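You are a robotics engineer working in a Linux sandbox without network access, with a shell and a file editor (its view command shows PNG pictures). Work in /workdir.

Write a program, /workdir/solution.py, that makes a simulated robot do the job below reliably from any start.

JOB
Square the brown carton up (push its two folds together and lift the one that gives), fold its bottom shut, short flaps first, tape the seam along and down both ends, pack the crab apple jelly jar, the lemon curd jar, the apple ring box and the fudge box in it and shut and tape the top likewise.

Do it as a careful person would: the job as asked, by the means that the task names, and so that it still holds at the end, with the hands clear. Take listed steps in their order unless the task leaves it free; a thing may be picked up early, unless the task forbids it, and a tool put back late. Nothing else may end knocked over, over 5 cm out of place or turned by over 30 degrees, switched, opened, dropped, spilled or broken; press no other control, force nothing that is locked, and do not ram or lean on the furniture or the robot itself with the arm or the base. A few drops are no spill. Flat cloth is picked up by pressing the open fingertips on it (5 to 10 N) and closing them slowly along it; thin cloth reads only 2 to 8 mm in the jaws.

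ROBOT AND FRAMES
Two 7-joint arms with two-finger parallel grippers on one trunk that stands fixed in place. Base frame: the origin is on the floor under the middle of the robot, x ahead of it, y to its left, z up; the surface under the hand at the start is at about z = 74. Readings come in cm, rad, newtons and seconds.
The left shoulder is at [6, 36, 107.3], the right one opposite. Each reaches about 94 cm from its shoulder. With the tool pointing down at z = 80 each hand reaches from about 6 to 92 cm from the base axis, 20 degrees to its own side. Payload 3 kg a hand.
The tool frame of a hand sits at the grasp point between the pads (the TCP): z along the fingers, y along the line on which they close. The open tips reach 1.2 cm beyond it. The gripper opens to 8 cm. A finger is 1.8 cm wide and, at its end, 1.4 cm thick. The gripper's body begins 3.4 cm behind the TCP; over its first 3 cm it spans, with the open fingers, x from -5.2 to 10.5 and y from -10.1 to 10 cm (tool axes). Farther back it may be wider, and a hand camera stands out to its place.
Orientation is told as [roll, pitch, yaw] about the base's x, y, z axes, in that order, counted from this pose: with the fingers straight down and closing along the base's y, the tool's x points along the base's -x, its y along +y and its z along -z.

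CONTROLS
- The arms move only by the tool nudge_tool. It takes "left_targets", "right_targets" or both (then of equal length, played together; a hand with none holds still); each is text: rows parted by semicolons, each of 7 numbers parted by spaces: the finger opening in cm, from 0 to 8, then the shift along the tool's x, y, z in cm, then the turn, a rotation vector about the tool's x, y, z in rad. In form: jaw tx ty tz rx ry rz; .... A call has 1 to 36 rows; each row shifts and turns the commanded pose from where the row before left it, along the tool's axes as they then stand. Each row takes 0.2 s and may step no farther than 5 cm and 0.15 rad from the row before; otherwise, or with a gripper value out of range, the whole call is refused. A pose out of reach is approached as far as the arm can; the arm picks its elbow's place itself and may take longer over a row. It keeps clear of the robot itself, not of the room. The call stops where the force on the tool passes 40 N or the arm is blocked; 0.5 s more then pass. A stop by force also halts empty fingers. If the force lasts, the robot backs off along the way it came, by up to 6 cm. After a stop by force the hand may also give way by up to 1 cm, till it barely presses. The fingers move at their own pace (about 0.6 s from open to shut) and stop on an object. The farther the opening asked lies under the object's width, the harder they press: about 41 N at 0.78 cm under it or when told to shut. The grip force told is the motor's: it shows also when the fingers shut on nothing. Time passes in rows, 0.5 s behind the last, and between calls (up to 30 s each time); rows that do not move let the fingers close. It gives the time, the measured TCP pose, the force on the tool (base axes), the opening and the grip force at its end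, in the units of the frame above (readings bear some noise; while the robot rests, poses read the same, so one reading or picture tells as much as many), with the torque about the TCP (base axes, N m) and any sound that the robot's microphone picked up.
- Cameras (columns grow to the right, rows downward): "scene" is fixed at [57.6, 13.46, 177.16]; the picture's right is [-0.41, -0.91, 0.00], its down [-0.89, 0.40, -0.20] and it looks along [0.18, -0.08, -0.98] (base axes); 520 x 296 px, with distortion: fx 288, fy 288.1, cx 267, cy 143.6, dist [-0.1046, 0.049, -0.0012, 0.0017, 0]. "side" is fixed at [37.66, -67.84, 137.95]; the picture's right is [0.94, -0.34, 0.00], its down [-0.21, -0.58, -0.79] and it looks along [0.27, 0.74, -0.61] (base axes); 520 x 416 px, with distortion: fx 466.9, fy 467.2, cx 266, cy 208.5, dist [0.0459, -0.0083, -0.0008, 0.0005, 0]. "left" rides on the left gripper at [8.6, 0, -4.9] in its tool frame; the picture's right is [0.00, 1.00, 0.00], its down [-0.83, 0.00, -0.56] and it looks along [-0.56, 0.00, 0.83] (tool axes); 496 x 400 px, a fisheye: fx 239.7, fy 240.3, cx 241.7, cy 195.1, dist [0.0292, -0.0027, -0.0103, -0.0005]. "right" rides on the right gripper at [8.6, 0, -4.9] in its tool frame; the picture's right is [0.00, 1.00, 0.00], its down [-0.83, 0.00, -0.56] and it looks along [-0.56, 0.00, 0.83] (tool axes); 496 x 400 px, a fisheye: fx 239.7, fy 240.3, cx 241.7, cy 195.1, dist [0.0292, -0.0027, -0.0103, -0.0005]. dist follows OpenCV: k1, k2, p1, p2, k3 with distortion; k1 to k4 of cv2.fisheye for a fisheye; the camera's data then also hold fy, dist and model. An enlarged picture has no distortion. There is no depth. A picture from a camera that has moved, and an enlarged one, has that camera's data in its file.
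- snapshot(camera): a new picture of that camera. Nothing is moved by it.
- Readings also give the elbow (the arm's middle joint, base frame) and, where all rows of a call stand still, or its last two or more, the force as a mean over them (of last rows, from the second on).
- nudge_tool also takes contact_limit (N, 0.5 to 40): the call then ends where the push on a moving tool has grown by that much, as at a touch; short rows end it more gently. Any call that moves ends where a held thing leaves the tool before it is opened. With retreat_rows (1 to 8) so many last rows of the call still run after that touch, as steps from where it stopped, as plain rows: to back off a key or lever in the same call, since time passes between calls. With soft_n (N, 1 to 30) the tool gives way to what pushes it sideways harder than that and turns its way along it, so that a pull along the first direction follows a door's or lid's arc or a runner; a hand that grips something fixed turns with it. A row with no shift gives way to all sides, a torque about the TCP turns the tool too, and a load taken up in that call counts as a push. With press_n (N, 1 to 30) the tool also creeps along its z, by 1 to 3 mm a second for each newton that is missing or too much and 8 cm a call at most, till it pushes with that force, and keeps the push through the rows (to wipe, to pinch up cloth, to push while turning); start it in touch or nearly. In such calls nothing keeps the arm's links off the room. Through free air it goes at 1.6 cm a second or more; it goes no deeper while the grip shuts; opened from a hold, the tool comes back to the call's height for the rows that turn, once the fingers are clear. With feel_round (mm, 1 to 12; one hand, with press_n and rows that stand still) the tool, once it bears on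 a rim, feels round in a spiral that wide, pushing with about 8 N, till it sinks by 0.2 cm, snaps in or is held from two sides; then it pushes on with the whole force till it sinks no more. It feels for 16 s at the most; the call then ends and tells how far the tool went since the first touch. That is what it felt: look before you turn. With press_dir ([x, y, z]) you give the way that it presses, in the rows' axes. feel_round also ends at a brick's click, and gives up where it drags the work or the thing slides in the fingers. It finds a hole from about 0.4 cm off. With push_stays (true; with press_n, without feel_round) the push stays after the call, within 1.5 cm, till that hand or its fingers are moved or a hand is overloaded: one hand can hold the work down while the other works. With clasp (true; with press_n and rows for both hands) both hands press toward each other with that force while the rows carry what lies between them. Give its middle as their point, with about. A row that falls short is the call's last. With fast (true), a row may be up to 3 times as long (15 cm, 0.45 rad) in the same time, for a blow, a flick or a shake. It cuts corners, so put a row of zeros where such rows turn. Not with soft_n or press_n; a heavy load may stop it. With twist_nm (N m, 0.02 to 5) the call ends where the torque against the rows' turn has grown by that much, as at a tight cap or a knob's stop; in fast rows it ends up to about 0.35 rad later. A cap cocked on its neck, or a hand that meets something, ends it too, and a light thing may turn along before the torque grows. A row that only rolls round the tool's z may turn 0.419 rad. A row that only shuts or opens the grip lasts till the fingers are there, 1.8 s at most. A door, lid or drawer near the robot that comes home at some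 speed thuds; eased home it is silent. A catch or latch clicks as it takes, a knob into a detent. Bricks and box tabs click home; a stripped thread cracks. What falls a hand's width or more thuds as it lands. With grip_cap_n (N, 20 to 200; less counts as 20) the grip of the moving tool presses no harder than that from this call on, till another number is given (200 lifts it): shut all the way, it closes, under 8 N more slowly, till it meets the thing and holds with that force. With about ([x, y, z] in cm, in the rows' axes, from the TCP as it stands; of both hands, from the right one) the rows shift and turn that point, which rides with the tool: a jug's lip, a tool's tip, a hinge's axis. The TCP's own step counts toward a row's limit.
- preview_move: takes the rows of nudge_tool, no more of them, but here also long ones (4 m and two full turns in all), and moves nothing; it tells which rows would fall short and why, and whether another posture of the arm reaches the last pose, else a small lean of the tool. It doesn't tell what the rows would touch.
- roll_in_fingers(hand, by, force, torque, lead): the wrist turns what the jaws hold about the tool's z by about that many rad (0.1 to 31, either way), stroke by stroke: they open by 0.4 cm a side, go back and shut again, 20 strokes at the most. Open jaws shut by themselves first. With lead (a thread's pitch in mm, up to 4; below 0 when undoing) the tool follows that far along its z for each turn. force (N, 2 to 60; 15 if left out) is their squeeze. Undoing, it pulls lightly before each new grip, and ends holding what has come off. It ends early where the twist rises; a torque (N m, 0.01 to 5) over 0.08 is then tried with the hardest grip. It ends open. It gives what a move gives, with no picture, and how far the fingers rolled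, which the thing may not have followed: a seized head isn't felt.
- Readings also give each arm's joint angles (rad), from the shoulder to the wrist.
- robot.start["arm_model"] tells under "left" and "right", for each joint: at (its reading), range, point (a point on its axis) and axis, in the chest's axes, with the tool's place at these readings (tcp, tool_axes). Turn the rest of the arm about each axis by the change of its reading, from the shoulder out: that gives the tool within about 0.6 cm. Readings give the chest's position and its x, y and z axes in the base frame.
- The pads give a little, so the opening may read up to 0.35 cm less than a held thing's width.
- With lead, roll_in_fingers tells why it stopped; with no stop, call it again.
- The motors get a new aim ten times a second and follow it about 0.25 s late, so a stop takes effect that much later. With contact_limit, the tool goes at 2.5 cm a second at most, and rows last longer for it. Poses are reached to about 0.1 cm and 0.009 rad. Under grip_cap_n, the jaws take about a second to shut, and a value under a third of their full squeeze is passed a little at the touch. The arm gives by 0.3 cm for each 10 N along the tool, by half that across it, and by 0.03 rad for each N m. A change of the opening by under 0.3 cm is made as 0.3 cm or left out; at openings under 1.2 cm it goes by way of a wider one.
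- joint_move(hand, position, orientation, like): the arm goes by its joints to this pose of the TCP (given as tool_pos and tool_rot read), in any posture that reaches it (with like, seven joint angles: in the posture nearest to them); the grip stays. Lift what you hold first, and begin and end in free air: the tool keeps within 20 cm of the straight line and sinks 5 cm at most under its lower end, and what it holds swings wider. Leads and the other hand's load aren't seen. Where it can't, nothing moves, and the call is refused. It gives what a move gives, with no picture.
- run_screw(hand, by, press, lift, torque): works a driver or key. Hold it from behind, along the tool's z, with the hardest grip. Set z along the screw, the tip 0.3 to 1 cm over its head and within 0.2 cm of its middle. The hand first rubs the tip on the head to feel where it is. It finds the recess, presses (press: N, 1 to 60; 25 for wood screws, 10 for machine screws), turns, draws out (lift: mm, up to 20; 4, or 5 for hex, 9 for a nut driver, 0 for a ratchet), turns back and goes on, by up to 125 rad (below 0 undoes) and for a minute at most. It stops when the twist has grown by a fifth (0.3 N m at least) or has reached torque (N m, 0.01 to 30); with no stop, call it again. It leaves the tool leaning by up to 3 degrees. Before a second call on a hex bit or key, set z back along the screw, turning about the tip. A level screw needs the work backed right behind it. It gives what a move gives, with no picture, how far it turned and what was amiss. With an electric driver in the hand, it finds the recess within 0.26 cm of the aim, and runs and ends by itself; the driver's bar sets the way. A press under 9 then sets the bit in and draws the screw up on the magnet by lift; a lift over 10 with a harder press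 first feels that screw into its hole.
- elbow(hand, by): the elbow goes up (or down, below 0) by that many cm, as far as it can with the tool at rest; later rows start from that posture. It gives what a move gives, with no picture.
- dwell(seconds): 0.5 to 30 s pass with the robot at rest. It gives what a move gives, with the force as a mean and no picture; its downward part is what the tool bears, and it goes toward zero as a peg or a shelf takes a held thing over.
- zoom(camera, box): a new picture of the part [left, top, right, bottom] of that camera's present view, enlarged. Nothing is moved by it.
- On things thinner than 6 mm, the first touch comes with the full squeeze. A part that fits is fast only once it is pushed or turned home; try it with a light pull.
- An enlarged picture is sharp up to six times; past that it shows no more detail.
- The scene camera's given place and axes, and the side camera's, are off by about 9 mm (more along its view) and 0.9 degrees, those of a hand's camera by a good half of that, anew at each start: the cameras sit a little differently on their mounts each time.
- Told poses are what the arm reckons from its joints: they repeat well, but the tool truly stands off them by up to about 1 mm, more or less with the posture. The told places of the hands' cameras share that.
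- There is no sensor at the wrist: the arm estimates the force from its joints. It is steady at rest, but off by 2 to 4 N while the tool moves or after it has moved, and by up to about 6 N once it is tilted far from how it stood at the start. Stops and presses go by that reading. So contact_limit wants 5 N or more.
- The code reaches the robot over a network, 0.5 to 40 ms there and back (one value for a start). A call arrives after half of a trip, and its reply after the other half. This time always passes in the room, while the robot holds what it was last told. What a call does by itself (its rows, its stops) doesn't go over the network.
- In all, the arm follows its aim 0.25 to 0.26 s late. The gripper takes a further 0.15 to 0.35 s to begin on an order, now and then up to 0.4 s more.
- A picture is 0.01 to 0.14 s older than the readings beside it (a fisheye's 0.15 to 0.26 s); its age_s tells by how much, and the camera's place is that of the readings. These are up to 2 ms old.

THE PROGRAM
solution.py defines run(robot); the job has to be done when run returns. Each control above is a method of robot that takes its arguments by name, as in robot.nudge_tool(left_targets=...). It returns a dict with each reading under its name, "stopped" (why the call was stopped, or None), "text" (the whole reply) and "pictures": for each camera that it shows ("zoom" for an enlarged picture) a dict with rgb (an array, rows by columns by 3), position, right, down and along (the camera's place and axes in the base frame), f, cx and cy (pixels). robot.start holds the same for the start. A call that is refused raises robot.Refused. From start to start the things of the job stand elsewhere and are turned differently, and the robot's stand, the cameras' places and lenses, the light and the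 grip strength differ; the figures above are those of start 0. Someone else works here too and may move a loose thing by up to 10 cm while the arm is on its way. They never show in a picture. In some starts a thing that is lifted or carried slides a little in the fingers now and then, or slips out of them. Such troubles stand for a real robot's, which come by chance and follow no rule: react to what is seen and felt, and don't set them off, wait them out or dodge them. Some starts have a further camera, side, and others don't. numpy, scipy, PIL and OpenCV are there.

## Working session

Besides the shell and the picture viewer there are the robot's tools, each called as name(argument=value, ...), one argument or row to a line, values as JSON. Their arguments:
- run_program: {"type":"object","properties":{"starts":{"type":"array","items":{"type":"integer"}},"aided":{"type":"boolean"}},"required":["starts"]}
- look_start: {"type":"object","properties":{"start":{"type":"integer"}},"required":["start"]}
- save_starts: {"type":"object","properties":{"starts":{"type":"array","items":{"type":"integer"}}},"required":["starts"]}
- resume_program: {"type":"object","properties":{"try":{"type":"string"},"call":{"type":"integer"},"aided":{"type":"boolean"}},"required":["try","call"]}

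Start 0 reads:
time: 0.0
left_tool_pos: [51.55, 24.85, 104.21]
left_tool_rot: [0.0, 0.0, -0.002]
left_contact_force: [0.0, 0.0, 0.0]
left_moment: [0.0, 0.0, 0.0]
left_finger_gap: 8.0
left_grip_force: 0.0
left_joint angles: [0.136, -0.202, 0.101, 2.375, 0.024, 0.967, 0.22]
left_elbow: [7.6, 34.9, 139.9]
right_tool_pos: [61.21, -17.81, 104.39]
right_tool_rot: [0.002, 0.0, -0.004]
right_contact_force: [0.0, 0.0, 0.0]
right_moment: [0.0, 0.0, 0.0]
right_finger_gap: 8.0
right_grip_force: 0.1
right_joint angles: [0.22, 0.126, 0.103, 1.983, -0.014, 1.033, 0.332]
right_elbow: [17.59, -32.52, 137.6]
chest position: [0.0, -0.0, 107.31]
chest axes: [[1.0, -0.0004, 0.0], [0.0004, 1.0, 0.0], [0.0, 0.0, 1.0]]
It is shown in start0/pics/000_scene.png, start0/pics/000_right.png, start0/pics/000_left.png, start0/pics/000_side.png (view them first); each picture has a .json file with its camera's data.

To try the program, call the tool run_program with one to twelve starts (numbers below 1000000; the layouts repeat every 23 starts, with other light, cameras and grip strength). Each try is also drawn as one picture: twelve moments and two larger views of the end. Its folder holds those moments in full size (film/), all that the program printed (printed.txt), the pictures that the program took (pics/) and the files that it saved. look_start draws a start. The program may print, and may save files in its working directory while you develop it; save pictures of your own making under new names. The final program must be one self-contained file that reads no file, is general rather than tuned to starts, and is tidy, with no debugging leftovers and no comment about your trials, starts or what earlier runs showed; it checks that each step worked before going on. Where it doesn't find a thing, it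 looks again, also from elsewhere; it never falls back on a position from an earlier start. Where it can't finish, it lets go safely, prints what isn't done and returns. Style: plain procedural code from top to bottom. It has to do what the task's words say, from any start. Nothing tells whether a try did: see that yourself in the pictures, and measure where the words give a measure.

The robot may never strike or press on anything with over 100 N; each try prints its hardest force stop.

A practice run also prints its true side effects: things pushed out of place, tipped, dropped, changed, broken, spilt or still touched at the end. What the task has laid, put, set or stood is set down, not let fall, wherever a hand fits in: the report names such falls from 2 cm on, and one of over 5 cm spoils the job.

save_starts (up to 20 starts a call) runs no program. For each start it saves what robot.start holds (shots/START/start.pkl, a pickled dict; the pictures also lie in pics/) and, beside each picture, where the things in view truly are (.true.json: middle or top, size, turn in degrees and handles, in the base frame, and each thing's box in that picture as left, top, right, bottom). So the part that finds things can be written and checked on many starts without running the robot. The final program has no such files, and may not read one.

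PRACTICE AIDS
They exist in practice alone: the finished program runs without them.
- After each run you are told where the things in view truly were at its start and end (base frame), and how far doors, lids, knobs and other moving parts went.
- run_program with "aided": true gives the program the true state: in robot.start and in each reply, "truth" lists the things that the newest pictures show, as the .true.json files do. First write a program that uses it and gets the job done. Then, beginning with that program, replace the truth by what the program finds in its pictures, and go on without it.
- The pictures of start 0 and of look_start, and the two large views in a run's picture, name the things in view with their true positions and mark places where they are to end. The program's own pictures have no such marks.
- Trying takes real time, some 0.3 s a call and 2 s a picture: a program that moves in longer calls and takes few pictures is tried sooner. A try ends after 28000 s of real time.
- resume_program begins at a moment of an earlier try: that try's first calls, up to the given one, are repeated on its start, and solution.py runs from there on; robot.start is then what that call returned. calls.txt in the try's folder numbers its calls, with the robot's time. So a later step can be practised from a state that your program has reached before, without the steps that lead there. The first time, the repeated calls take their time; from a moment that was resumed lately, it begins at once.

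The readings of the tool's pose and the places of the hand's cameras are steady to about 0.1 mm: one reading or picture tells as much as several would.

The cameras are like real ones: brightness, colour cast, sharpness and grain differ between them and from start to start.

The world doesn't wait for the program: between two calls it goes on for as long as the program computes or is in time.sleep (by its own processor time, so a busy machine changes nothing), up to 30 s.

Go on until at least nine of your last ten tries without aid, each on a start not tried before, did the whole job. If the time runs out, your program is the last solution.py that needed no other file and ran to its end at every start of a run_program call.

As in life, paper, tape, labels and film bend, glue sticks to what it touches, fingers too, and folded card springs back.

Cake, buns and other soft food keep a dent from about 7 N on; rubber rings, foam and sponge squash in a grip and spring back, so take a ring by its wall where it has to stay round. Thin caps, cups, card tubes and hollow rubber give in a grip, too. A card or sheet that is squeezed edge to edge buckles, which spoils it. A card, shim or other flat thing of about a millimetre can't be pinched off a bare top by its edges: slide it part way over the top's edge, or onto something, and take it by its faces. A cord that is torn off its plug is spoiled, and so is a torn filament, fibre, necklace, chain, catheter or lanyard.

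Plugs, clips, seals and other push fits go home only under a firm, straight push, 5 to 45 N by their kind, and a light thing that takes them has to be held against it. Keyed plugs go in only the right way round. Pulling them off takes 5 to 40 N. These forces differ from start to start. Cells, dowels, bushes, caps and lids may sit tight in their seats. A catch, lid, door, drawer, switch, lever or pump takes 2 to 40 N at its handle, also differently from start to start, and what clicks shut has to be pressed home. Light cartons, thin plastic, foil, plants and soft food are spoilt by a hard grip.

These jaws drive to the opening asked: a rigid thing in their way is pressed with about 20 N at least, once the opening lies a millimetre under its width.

```bash
cd /workdir; ls -laR . | head -50; cat start0/pics/*.json; nproc; free -g; python3 -V; pip list 2>/dev/null
```

```text
.:
total 16
drwxr-xr-x  4 agent agent 4096 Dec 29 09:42 .
drwxr-xr-x 22 root  root  4096 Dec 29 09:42 ..
drwxr-xr-x  2 agent agent 4096 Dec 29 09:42 pics
drwxr-xr-x  3 agent agent 4096 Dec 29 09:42 start0

./pics:
total 8
drwxr-xr-x 2 agent agent 4096 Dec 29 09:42 .
drwxr-xr-x 4 agent agent 4096 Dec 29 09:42 ..

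./start0:
total 12
drwxr-xr-x 3 agent agent 4096 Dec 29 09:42 .
drwxr-xr-x 4 agent agent 4096 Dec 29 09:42 ..
drwxr-xr-x 2 agent agent 4096 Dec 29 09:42 pics

./start0/pics:
total 1204
drwxr-xr-x 2 agent agent   4096 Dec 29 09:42 .
drwxr-xr-x 3 agent agent   4096 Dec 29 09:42 ..
-rw-r--r-- 1 agent agent    271 Jan  1  1970 000_left.json
-rw-r--r-- 1 agent agent 278939 Jan  1  1970 000_left.png
-rw-r--r-- 1 agent agent    271 Jan  1  1970 000_right.json
-rw-r--r-- 1 agent agent 301397 Jan  1  1970 000_right.png
-rw-r--r-- 1 agent agent    272 Jan  1  1970 000_scene.json
-rw-r--r-- 1 agent agent 272432 Jan  1  1970 000_scene.png
-rw-r--r-- 1 agent agent    275 Jan  1  1970 000_side.json
-rw-r--r-- 1 agent agent 344833 Jan  1  1970 000_side.png
{"position": [43.0, 24.9, 109.13], "right": [0.0011, 1.0, -0.0007], "down": [0.8268, -0.0005, 0.5625], "along": [0.5625, -0.0012, -0.8268], "f": 239.7, "cx": 241.7, "cy": 195.1, "fy": 240.3, "dist": [0.0292, -0.0027, -0.0103, -0.0005], "model": "fisheye", "age_s": 0.163}{"position": [52.68, -17.79, 109.33], "right": [0.0042, 1.0, 0.001], "down": [0.8264, -0.004, 0.5631], "along": [0.5631, -0.0016, -0.8265], "f": 239.7, "cx": 241.7, "cy": 195.1, "fy": 240.3, "dist": [0.0292, -0.0027, -0.0103, -0.0005], "model": "fisheye", "age_s": 0.207}{"position": [57.6, 13.46, 177.16], "right": [-0.4093, -0.9124, 0.0], "down": [-0.8948, 0.4014, -0.1955], "along": [0.1784, -0.08, -0.9807], "f": 288.0, "cx": 267.0, "cy": 143.6, "fy": 288.1, "dist": [-0.1046, 0.049, -0.0012, 0.0017, 0], "model": "radial", "age_s": 0.038}{"position": [37.66, -67.84, 137.95], "right": [0.9388, -0.3444, 0.0], "down": [-0.2113, -0.5759, -0.7897], "along": [0.272, 0.7414, -0.6134], "f": 466.9, "cx": 266.0, "cy": 208.5, "fy": 467.2, "dist": [0.0459, -0.0083, -0.0008, 0.0005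, 0], "model": "radial", "age_s": 0.025}2
               total        used        free      shared  buff/cache   available
Mem:               3           0           3           0           0           3
Swap:              0           0           0
Python 3.13.15
```

View /workdir/start0/pics/000_scene.png

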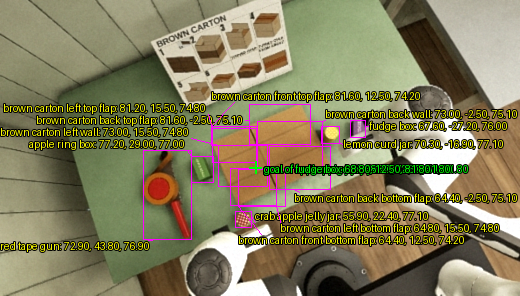

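View /workdir/start0/pics/000_side.png

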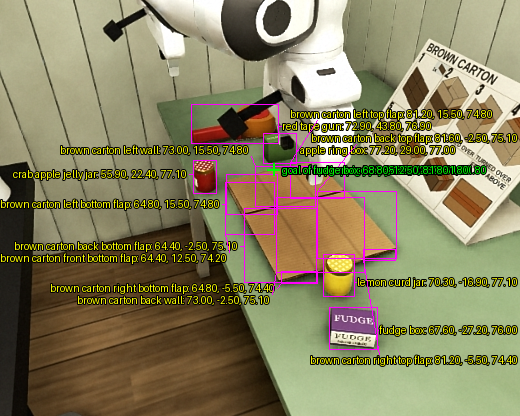

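View /workdir/start0/pics/000_left.png

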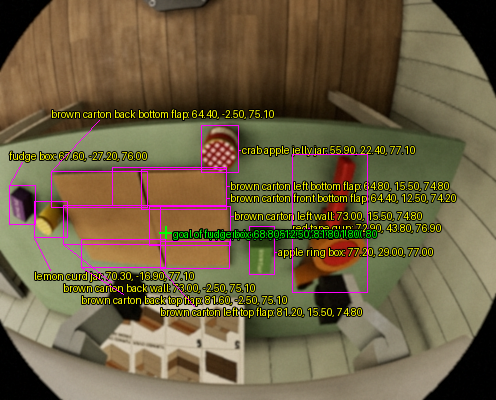

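View /workdir/start0/pics/000_right.png

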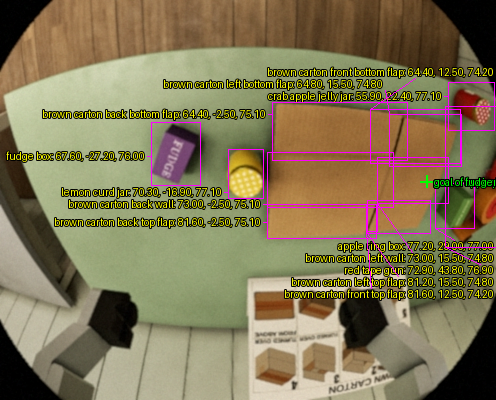

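save_starts(
  starts=[0,1,2,3,4,5,6,7,8,9,10,11],
)

```text
shots/0: start.pkl, pics/000_scene.true.json, pics/000_right.true.json, pics/000_left.true.json, pics/000_side.true.json
shots/1: start.pkl, pics/000_scene.true.json, pics/000_right.true.json, pics/000_left.true.json, pics/000_side.true.json
shots/2: start.pkl, pics/000_scene.true.json, pics/000_right.true.json, pics/000_left.true.json, pics/000_side.true.json
shots/3: start.pkl, pics/000_scene.true.json, pics/000_right.true.json, pics/000_left.true.json, pics/000_side.true.json
shots/4: start.pkl, pics/000_scene.true.json, pics/000_right.true.json, pics/000_left.true.json, pics/000_side.true.json
shots/5: start.pkl, pics/000_scene.true.json, pics/000_right.true.json, pics/000_left.true.json, pics/000_side.true.json
shots/6: start.pkl, pics/000_scene.true.json, pics/000_right.true.json, pics/000_left.true.json, pics/000_side.true.json
shots/7: start.pkl, pics/000_scene.true.json, pics/000_right.true.json, pics/000_left.true.json, pics/000_side.true.json
shots/8: start.pkl, pics/000_scene.true.json, pics/000_right.true.json, pics/000_left.true.json, pics/000_side.true.json
shots/9: start.pkl, pics/000_scene.true.json, pics/000_right.true.json, pics/000_left.true.json, pics/000_side.true.json
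shots/10: start.pkl, pics/000_scene.true.json, pics/000_right.true.json, pics/000_left.true.json, pics/000_side.true.json
shots/11: start.pkl, pics/000_scene.true.json, pics/000_right.true.json, pics/000_left.true.json, pics/000_side.true.json
```

save_starts(
  starts=[12,13,14,15,16,17,18,19,20,21,22],
)

```text
shots/12: start.pkl, pics/000_scene.true.json, pics/000_right.true.json, pics/000_left.true.json, pics/000_side.true.json
shots/13: start.pkl, pics/000_scene.true.json, pics/000_right.true.json, pics/000_left.true.json, pics/000_side.true.json
shots/14: start.pkl, pics/000_scene.true.json, pics/000_right.true.json, pics/000_left.true.json, pics/000_side.true.json
shots/15: start.pkl, pics/000_scene.true.json, pics/000_right.true.json, pics/000_left.true.json, pics/000_side.true.json
shots/16: start.pkl, pics/000_scene.true.json, pics/000_right.true.json, pics/000_left.true.json, pics/000_side.true.json
shots/17: start.pkl, pics/000_scene.true.json, pics/000_right.true.json, pics/000_left.true.json, pics/000_side.true.json
shots/18: start.pkl, pics/000_scene.true.json, pics/000_right.true.json, pics/000_left.true.json, pics/000_side.true.json
shots/19: start.pkl, pics/000_scene.true.json, pics/000_right.true.json, pics/000_left.true.json, pics/000_side.true.json
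shots/20: start.pkl, pics/000_scene.true.json, pics/000_right.true.json, pics/000_left.true.json, pics/000_side.true.json
shots/21: start.pkl, pics/000_scene.true.json, pics/000_right.true.json, pics/000_left.true.json, pics/000_side.true.json
shots/22: start.pkl, pics/000_scene.true.json, pics/000_right.true.json, pics/000_left.true.json, pics/000_side.true.json
```

```bash
cd /workdir; ls -R shots/0; python3 -c "
import json,pickle
d=json.load(open('shots/0/pics/000_scene.true.json'))
print(json.dumps(d,indent=None)[:6000])
s=pickle.load(open('shots/0/start.pkl','rb'))
for k,v in s.items():
    if k!='pictures': print(k,':',v)
for k,v in s['pictures'].items():
    print(k,{a:(b if a!='rgb' else b.shape) for a,b in v.items()})
"; python3 -c "import numpy,scipy,cv2,PIL;print(numpy.__version__,scipy.__version__,cv2.__version__,PIL.__version__)"; python3 -c "import mujoco" ; python3 -c "import matplotlib"; which gcc g++ cc
```

```text
shots/0:
pics
start.pkl

shots/0/pics:
000_left.json
000_left.png
000_left.true.json
000_right.json
000_right.png
000_right.true.json
000_scene.json
000_scene.png
000_scene.true.json
000_side.json
000_side.png
000_side.true.json
{"time_s": 0.0, "things": [{"name": "crab apple jelly jar", "centre": [55.9, 22.4, 77.1], "size": [5.0, 5.0, 6.2], "yaw": -130.0, "tilt": 0, "foot_top_z": [74.0, 80.2], "box": [235, 211, 251, 227]}, {"name": "brown carton inside", "top": [68.8, 12.5, 81.8], "size": [19.8, 13.8], "yaw": -90.0}, {"name": "lemon curd jar", "centre": [70.3, -16.9, 77.1], "size": [5.0, 5.0, 6.2], "yaw": 107.0, "tilt": 0, "foot_top_z": [74.0, 80.2], "box": [321, 126, 339, 143]}, {"name": "apple ring box", "centre": [77.2, 29.0, 77.0], "size": [7.5, 4.0, 6.0], "yaw": 180.0, "tilt": 0, "foot_top_z": [74.0, 80.0], "box": [191, 156, 213, 182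]}, {"name": "fudge box", "centre": [67.6, -27.2, 76.0], "size": [7.0, 4.5, 4.0], "yaw": -27.0, "tilt": 0, "foot_top_z": [74.0, 78.0], "box": [350, 120, 365, 137]}, {"name": "brown carton right bottom flap", "centre": [64.8, -5.5, 74.4], "handles": [[61.8, -3.1, 74.4]], "moves": "turns", "axis": [0.0, 1.0, -0.03], "pivot": [68.6, -5.5, 74.4], "now": -0.0, "shut_open": [90.0, 0.0]}, {"name": "brown carton back bottom flap", "centre": [64.4, -2.5, 75.1], "handles": [[61.4, -5.9, 75.1]], "moves": "turns", "axis": [0.0, -1.0, 0.0], "pivot": [68.2, -2.5, 75.1], "now": 0.0, "shut_open": [90.0, 0.0], "box": [269, 146, 330, 189]}, {"name": "brown carton left bottom flap", "centre": [64.8, 15.5, 74.8], "handles": [[61.8, 13.1, 74.9]], "moves": "turns", "axis": [0.0, -1.0, 0.03], "pivot": [68.6, 15.5, 74.8], "now": 0.0, "shut_open": [90.0, 0.0], "box": [230, 168, 276, 205]}, {"name": "brown carton front bottom flap", "centre": [64.4, 12.5, 74.2], "handles": [[61.4, 15.9, 74.2]], "moves": "turns", "axis": [0.0, 1.0, 0.0], "pivot": [68.2, 12.5, 74.2], "now": 0.0, "shut_open": [90.0, 0.0], "box": [238, 169, 285, 206]}, {"name": "brown carton back wall", "centre": [73.0, -2.5, 75.1], "moves": "turns", "axis": [-1.0, 0.0, 0.0], "pivot": [73.0, -13.0, 74.9], "now": 178.0, "shut_open": [90.0, 0.0], "box": [257, 121, 322, 169]}, {"name": "brown carton left wall", "centre": [73.0, 15.5, 74.8], "moves": "turns", "axis": [-1.0, 0.0, 0.0], "pivot": [73.0, 8.0, 74.9], "now": 2.0, "shut_open": [90.0, 0.0], "box": [218, 145, 267, 186]}, {"name": "brown carton right top flap", "centre": [81.2, -5.5, 74.4], "handles": [[84.2, -5.5, 74.4]], "moves": "turns", "axis": [0.0, -1.0, 0.03], "pivot": [77.4, -5.5, 74.4], "now": -0.0, "shut_open": [90.0, 0.0]}, {"name": "brown carton back top flap", "centre":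 [81.6, -2.5, 75.1], "handles": [[84.6, -2.5, 75.1]], "moves": "turns", "axis": [0.0, 1.0, 0.0], "pivot": [77.8, -2.5, 75.1], "now": 0.0, "shut_open": [90.0, 0.0], "box": [249, 104, 310, 144]}, {"name": "red tape gun", "centre": [72.9, 43.8, 76.9], "size": [30.7, 12.5, 5.8], "yaw": 0.0, "tilt": 0, "foot_top_z": [74.0, 79.8], "handles": [[63.5, 42.1, 76.9]], "box": [143, 150, 191, 239]}, {"name": "brown carton left top flap", "centre": [81.2, 15.5, 74.8], "handles": [[84.2, 15.5, 74.8]], "moves": "turns", "axis": [0.0, 1.0, -0.03], "pivot": [77.4, 15.5, 74.8], "now": 0.0, "shut_open": [90.0, 0.0], "box": [212, 128, 256, 162]}, {"name": "brown carton front top flap", "centre": [81.6, 12.5, 74.2], "handles": [[84.6, 12.5, 74.2]], "moves": "turns", "axis": [0.0, -1.0, 0.0], "pivot": [77.8, 12.5, 74.2], "now": 0.0, "shut_open": [90.0, 0.0], "box": [211, 126, 257, 145]}]}
stopped : None
text : time: 0.0
left_tool_pos: [51.55, 24.85, 104.21]
left_tool_rot: [0.0, 0.0, -0.002]
left_contact_force: [0.0, 0.0, 0.0]
left_moment: [0.0, 0.0, 0.0]
left_finger_gap: 8.0
left_grip_force: 0.0
left_joint angles: [0.136, -0.202, 0.101, 2.375, 0.024, 0.967, 0.22]
left_elbow: [7.6, 34.9, 139.9]
right_tool_pos: [61.21, -17.81, 104.39]
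right_tool_rot: [0.002, 0.0, -0.004]
right_contact_force: [0.0, 0.0, 0.0]
right_moment: [0.0, 0.0, 0.0]
right_finger_gap: 8.0
right_grip_force: 0.1
right_joint angles: [0.22, 0.126, 0.103, 1.983, -0.014, 1.033, 0.332]
right_elbow: [17.59, -32.52, 137.6]
chest position: [0.0, -0.0, 107.31]
chest axes: [[1.0, -0.0004, 0.0], [0.0004, 1.0, 0.0], [0.0, 0.0, 1.0]]
time : 0.0
left_tool_pos : [51.55, 24.85, 104.21]
left_tool_rot : [0.0, 0.0, -0.002]
left_contact_force : [0.0, 0.0, 0.0]
left_moment : [0.0, 0.0, 0.0]
left_finger_gap : 8.0
left_grip_force : 0.0
left_joint angles : [0.136, -0.202, 0.101, 2.375, 0.024, 0.967, 0.22]
left_elbow : [7.6, 34.9, 139.9]
right_tool_pos : [61.21, -17.81, 104.39]
right_tool_rot : [0.002, 0.0, -0.004]
right_contact_force : [0.0, 0.0, 0.0]
right_moment : [0.0, 0.0, 0.0]
right_finger_gap : 8.0
right_grip_force : 0.1
right_joint angles : [0.22, 0.126, 0.103, 1.983, -0.014, 1.033, 0.332]
right_elbow : [17.59, -32.52, 137.6]
chest position : [0.0, -0.0, 107.31]
chest axes : [[1.0, -0.0004, 0.0], [0.0004, 1.0, 0.0], [0.0, 0.0, 1.0]]
arm_model : {'left': {'at': [0.13544, -0.20211, 0.10123, 2.37504, 0.02443, 0.96761, 0.22026], 'range': [[-2.86234, 2.86234], [-1.72788, 1.72788], [-2.86234, 2.86234], [0.10472, 3.03687], [-2.86234, 2.86234], [-0.57596, 3.12414], [-3.64774, 2.07694]], 'point': [[6.0, 36.0, 0.0], [6.0, 36.0, 0.0], [-0.28, 36.86, 30.96], [7.57, 34.94, 32.6], [42.95, 26.8, 17.62], [42.95, 26.8, 17.62], [51.54, 24.87, 6.92]], 'axis': [[0.0, 0.0, -1.0], [0.135, 0.9908, 0.0], [0.1989, -0.0271, -0.9797], [0.2325, 0.9724, 0.0203], [-0.8037, 0.1803, 0.5671], [0.219, 0.9757, 0.0002], [-0.0002, -0.0001, 1.0]], 'slides': [False, False, False, False, False, False, False], 'tcp': [51.54, 24.87, -3.08], 'tool_axes': [[-1.0, 0.0006, -0.0002], [0.0006, 1.0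, 0.0001], [0.0002, 0.0001, -1.0]]}, 'right': {'at': [0.21956, 0.12549, 0.10245, 1.98234, -0.01326, 1.03341, 0.33179], 'range': [[-2.86234, 2.86234], [-1.72788, 1.72788], [-2.86234, 2.86234], [0.10472, 3.03687], [-2.86234, 2.86234], [-0.57596, 3.12414], [-3.64774, 2.07694]], 'point': [[6.0, -36.0, 0.0], [6.0, -36.0, 0.0], [9.86, -35.14, 31.35], [17.62, -32.54, 30.32], [52.89, -20.64, 17.79], [52.89, -20.64, 17.79], [61.23, -17.78, 7.1]], 'axis': [[0.0, 0.0, 1.0], [-0.2179, 0.976, 0.0], [0.1221, 0.0273, 0.9921], [-0.3157, 0.9488, 0.0128], [0.8135, 0.2776, -0.511], [-0.3222, 0.9467, 0.0014], [0.0007, 0.0017, -1.0]], 'slides': [False, False, False, False, False, False, False], 'tcp': [61.24, -17.77, -2.9], 'tool_axes': [[-1.0, 0.0038, -0.0006], [0.0038, 1.0, 0.0017], [0.0007, 0.0017, -1.0]]}}
scene {'position': array([ 57.6 ,  13.46, 177.16]), 'right': array([-0.4093, -0.9124,  0.    ]), 'down': array([-0.8948,  0.4014, -0.1955]), 'along': array([ 0.1784, -0.08  , -0.9807]), 'f': 288.0, 'cx': 267.0, 'cy': 143.6, 'fy': 288.1, 'dist': array([-0.1046,  0.049 , -0.0012,  0.0017,  0.    ]), 'model': 'radial', 'age_s': 0.038, 'rgb': (296, 520, 3)}
right {'position': array([ 52.68, -17.79, 109.33]), 'right': array([0.0042, 1.    , 0.001 ]), 'down': array([ 0.8264, -0.004 ,  0.5631]), 'along': array([ 0.5631, -0.0016, -0.8265]), 'f': 239.7, 'cx': 241.7, 'cy': 195.1, 'fy': 240.3, 'dist': array([ 0.0292, -0.0027, -0.0103, -0.0005]), 'model': 'fisheye', 'age_s': 0.207, 'rgb': (400, 496, 3)}
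left {'position': array([ 43.  ,  24.9 , 109.13]), 'right': array([ 1.1e-03,  1.0e+00, -7.0e-04]), 'down': array([ 8.268e-01, -5.000e-04,  5.625e-01]), 'along': array([ 0.5625, -0.0012, -0.8268]), 'f': 239.7, 'cx': 241.7, 'cy': 195.1, 'fy': 240.3, 'dist': array([ 0.0292, -0.0027, -0.0103, -0.0005]), 'model': 'fisheye', 'age_s': 0.163, 'rgb': (400, 496, 3)}
side {'position': array([ 37.66, -67.84, 137.95]), 'right': array([ 0.9388, -0.3444,  0.    ]), 'down': array([-0.2113, -0.5759, -0.7897]), 'along': array([ 0.272 ,  0.7414, -0.6134]), 'f': 466.9, 'cx': 266.0, 'cy': 208.5, 'fy': 467.2, 'dist': array([ 0.0459, -0.0083, -0.0008,  0.0005,  0.    ]), 'model': 'radial', 'age_s': 0.025, 'rgb': (416, 520, 3)}
2.3.5 1.16.1 4.12.0 12.3.0Traceback (most recent call last):
  File "<string>", line 1, in <module>
    import matplotlib
ModuleNotFoundError: No module named 'matplotlib'
which: no gcc in (/usr/local/sbin:/usr/local/bin:/usr/sbin:/usr/bin:/sbin:/bin)
which: no g++ in (/usr/local/sbin:/usr/local/bin:/usr/sbin:/usr/bin:/sbin:/bin)
which: no cc in (/usr/local/sbin:/usr/local/bin:/usr/sbin:/usr/bin:/sbin:/bin)
```

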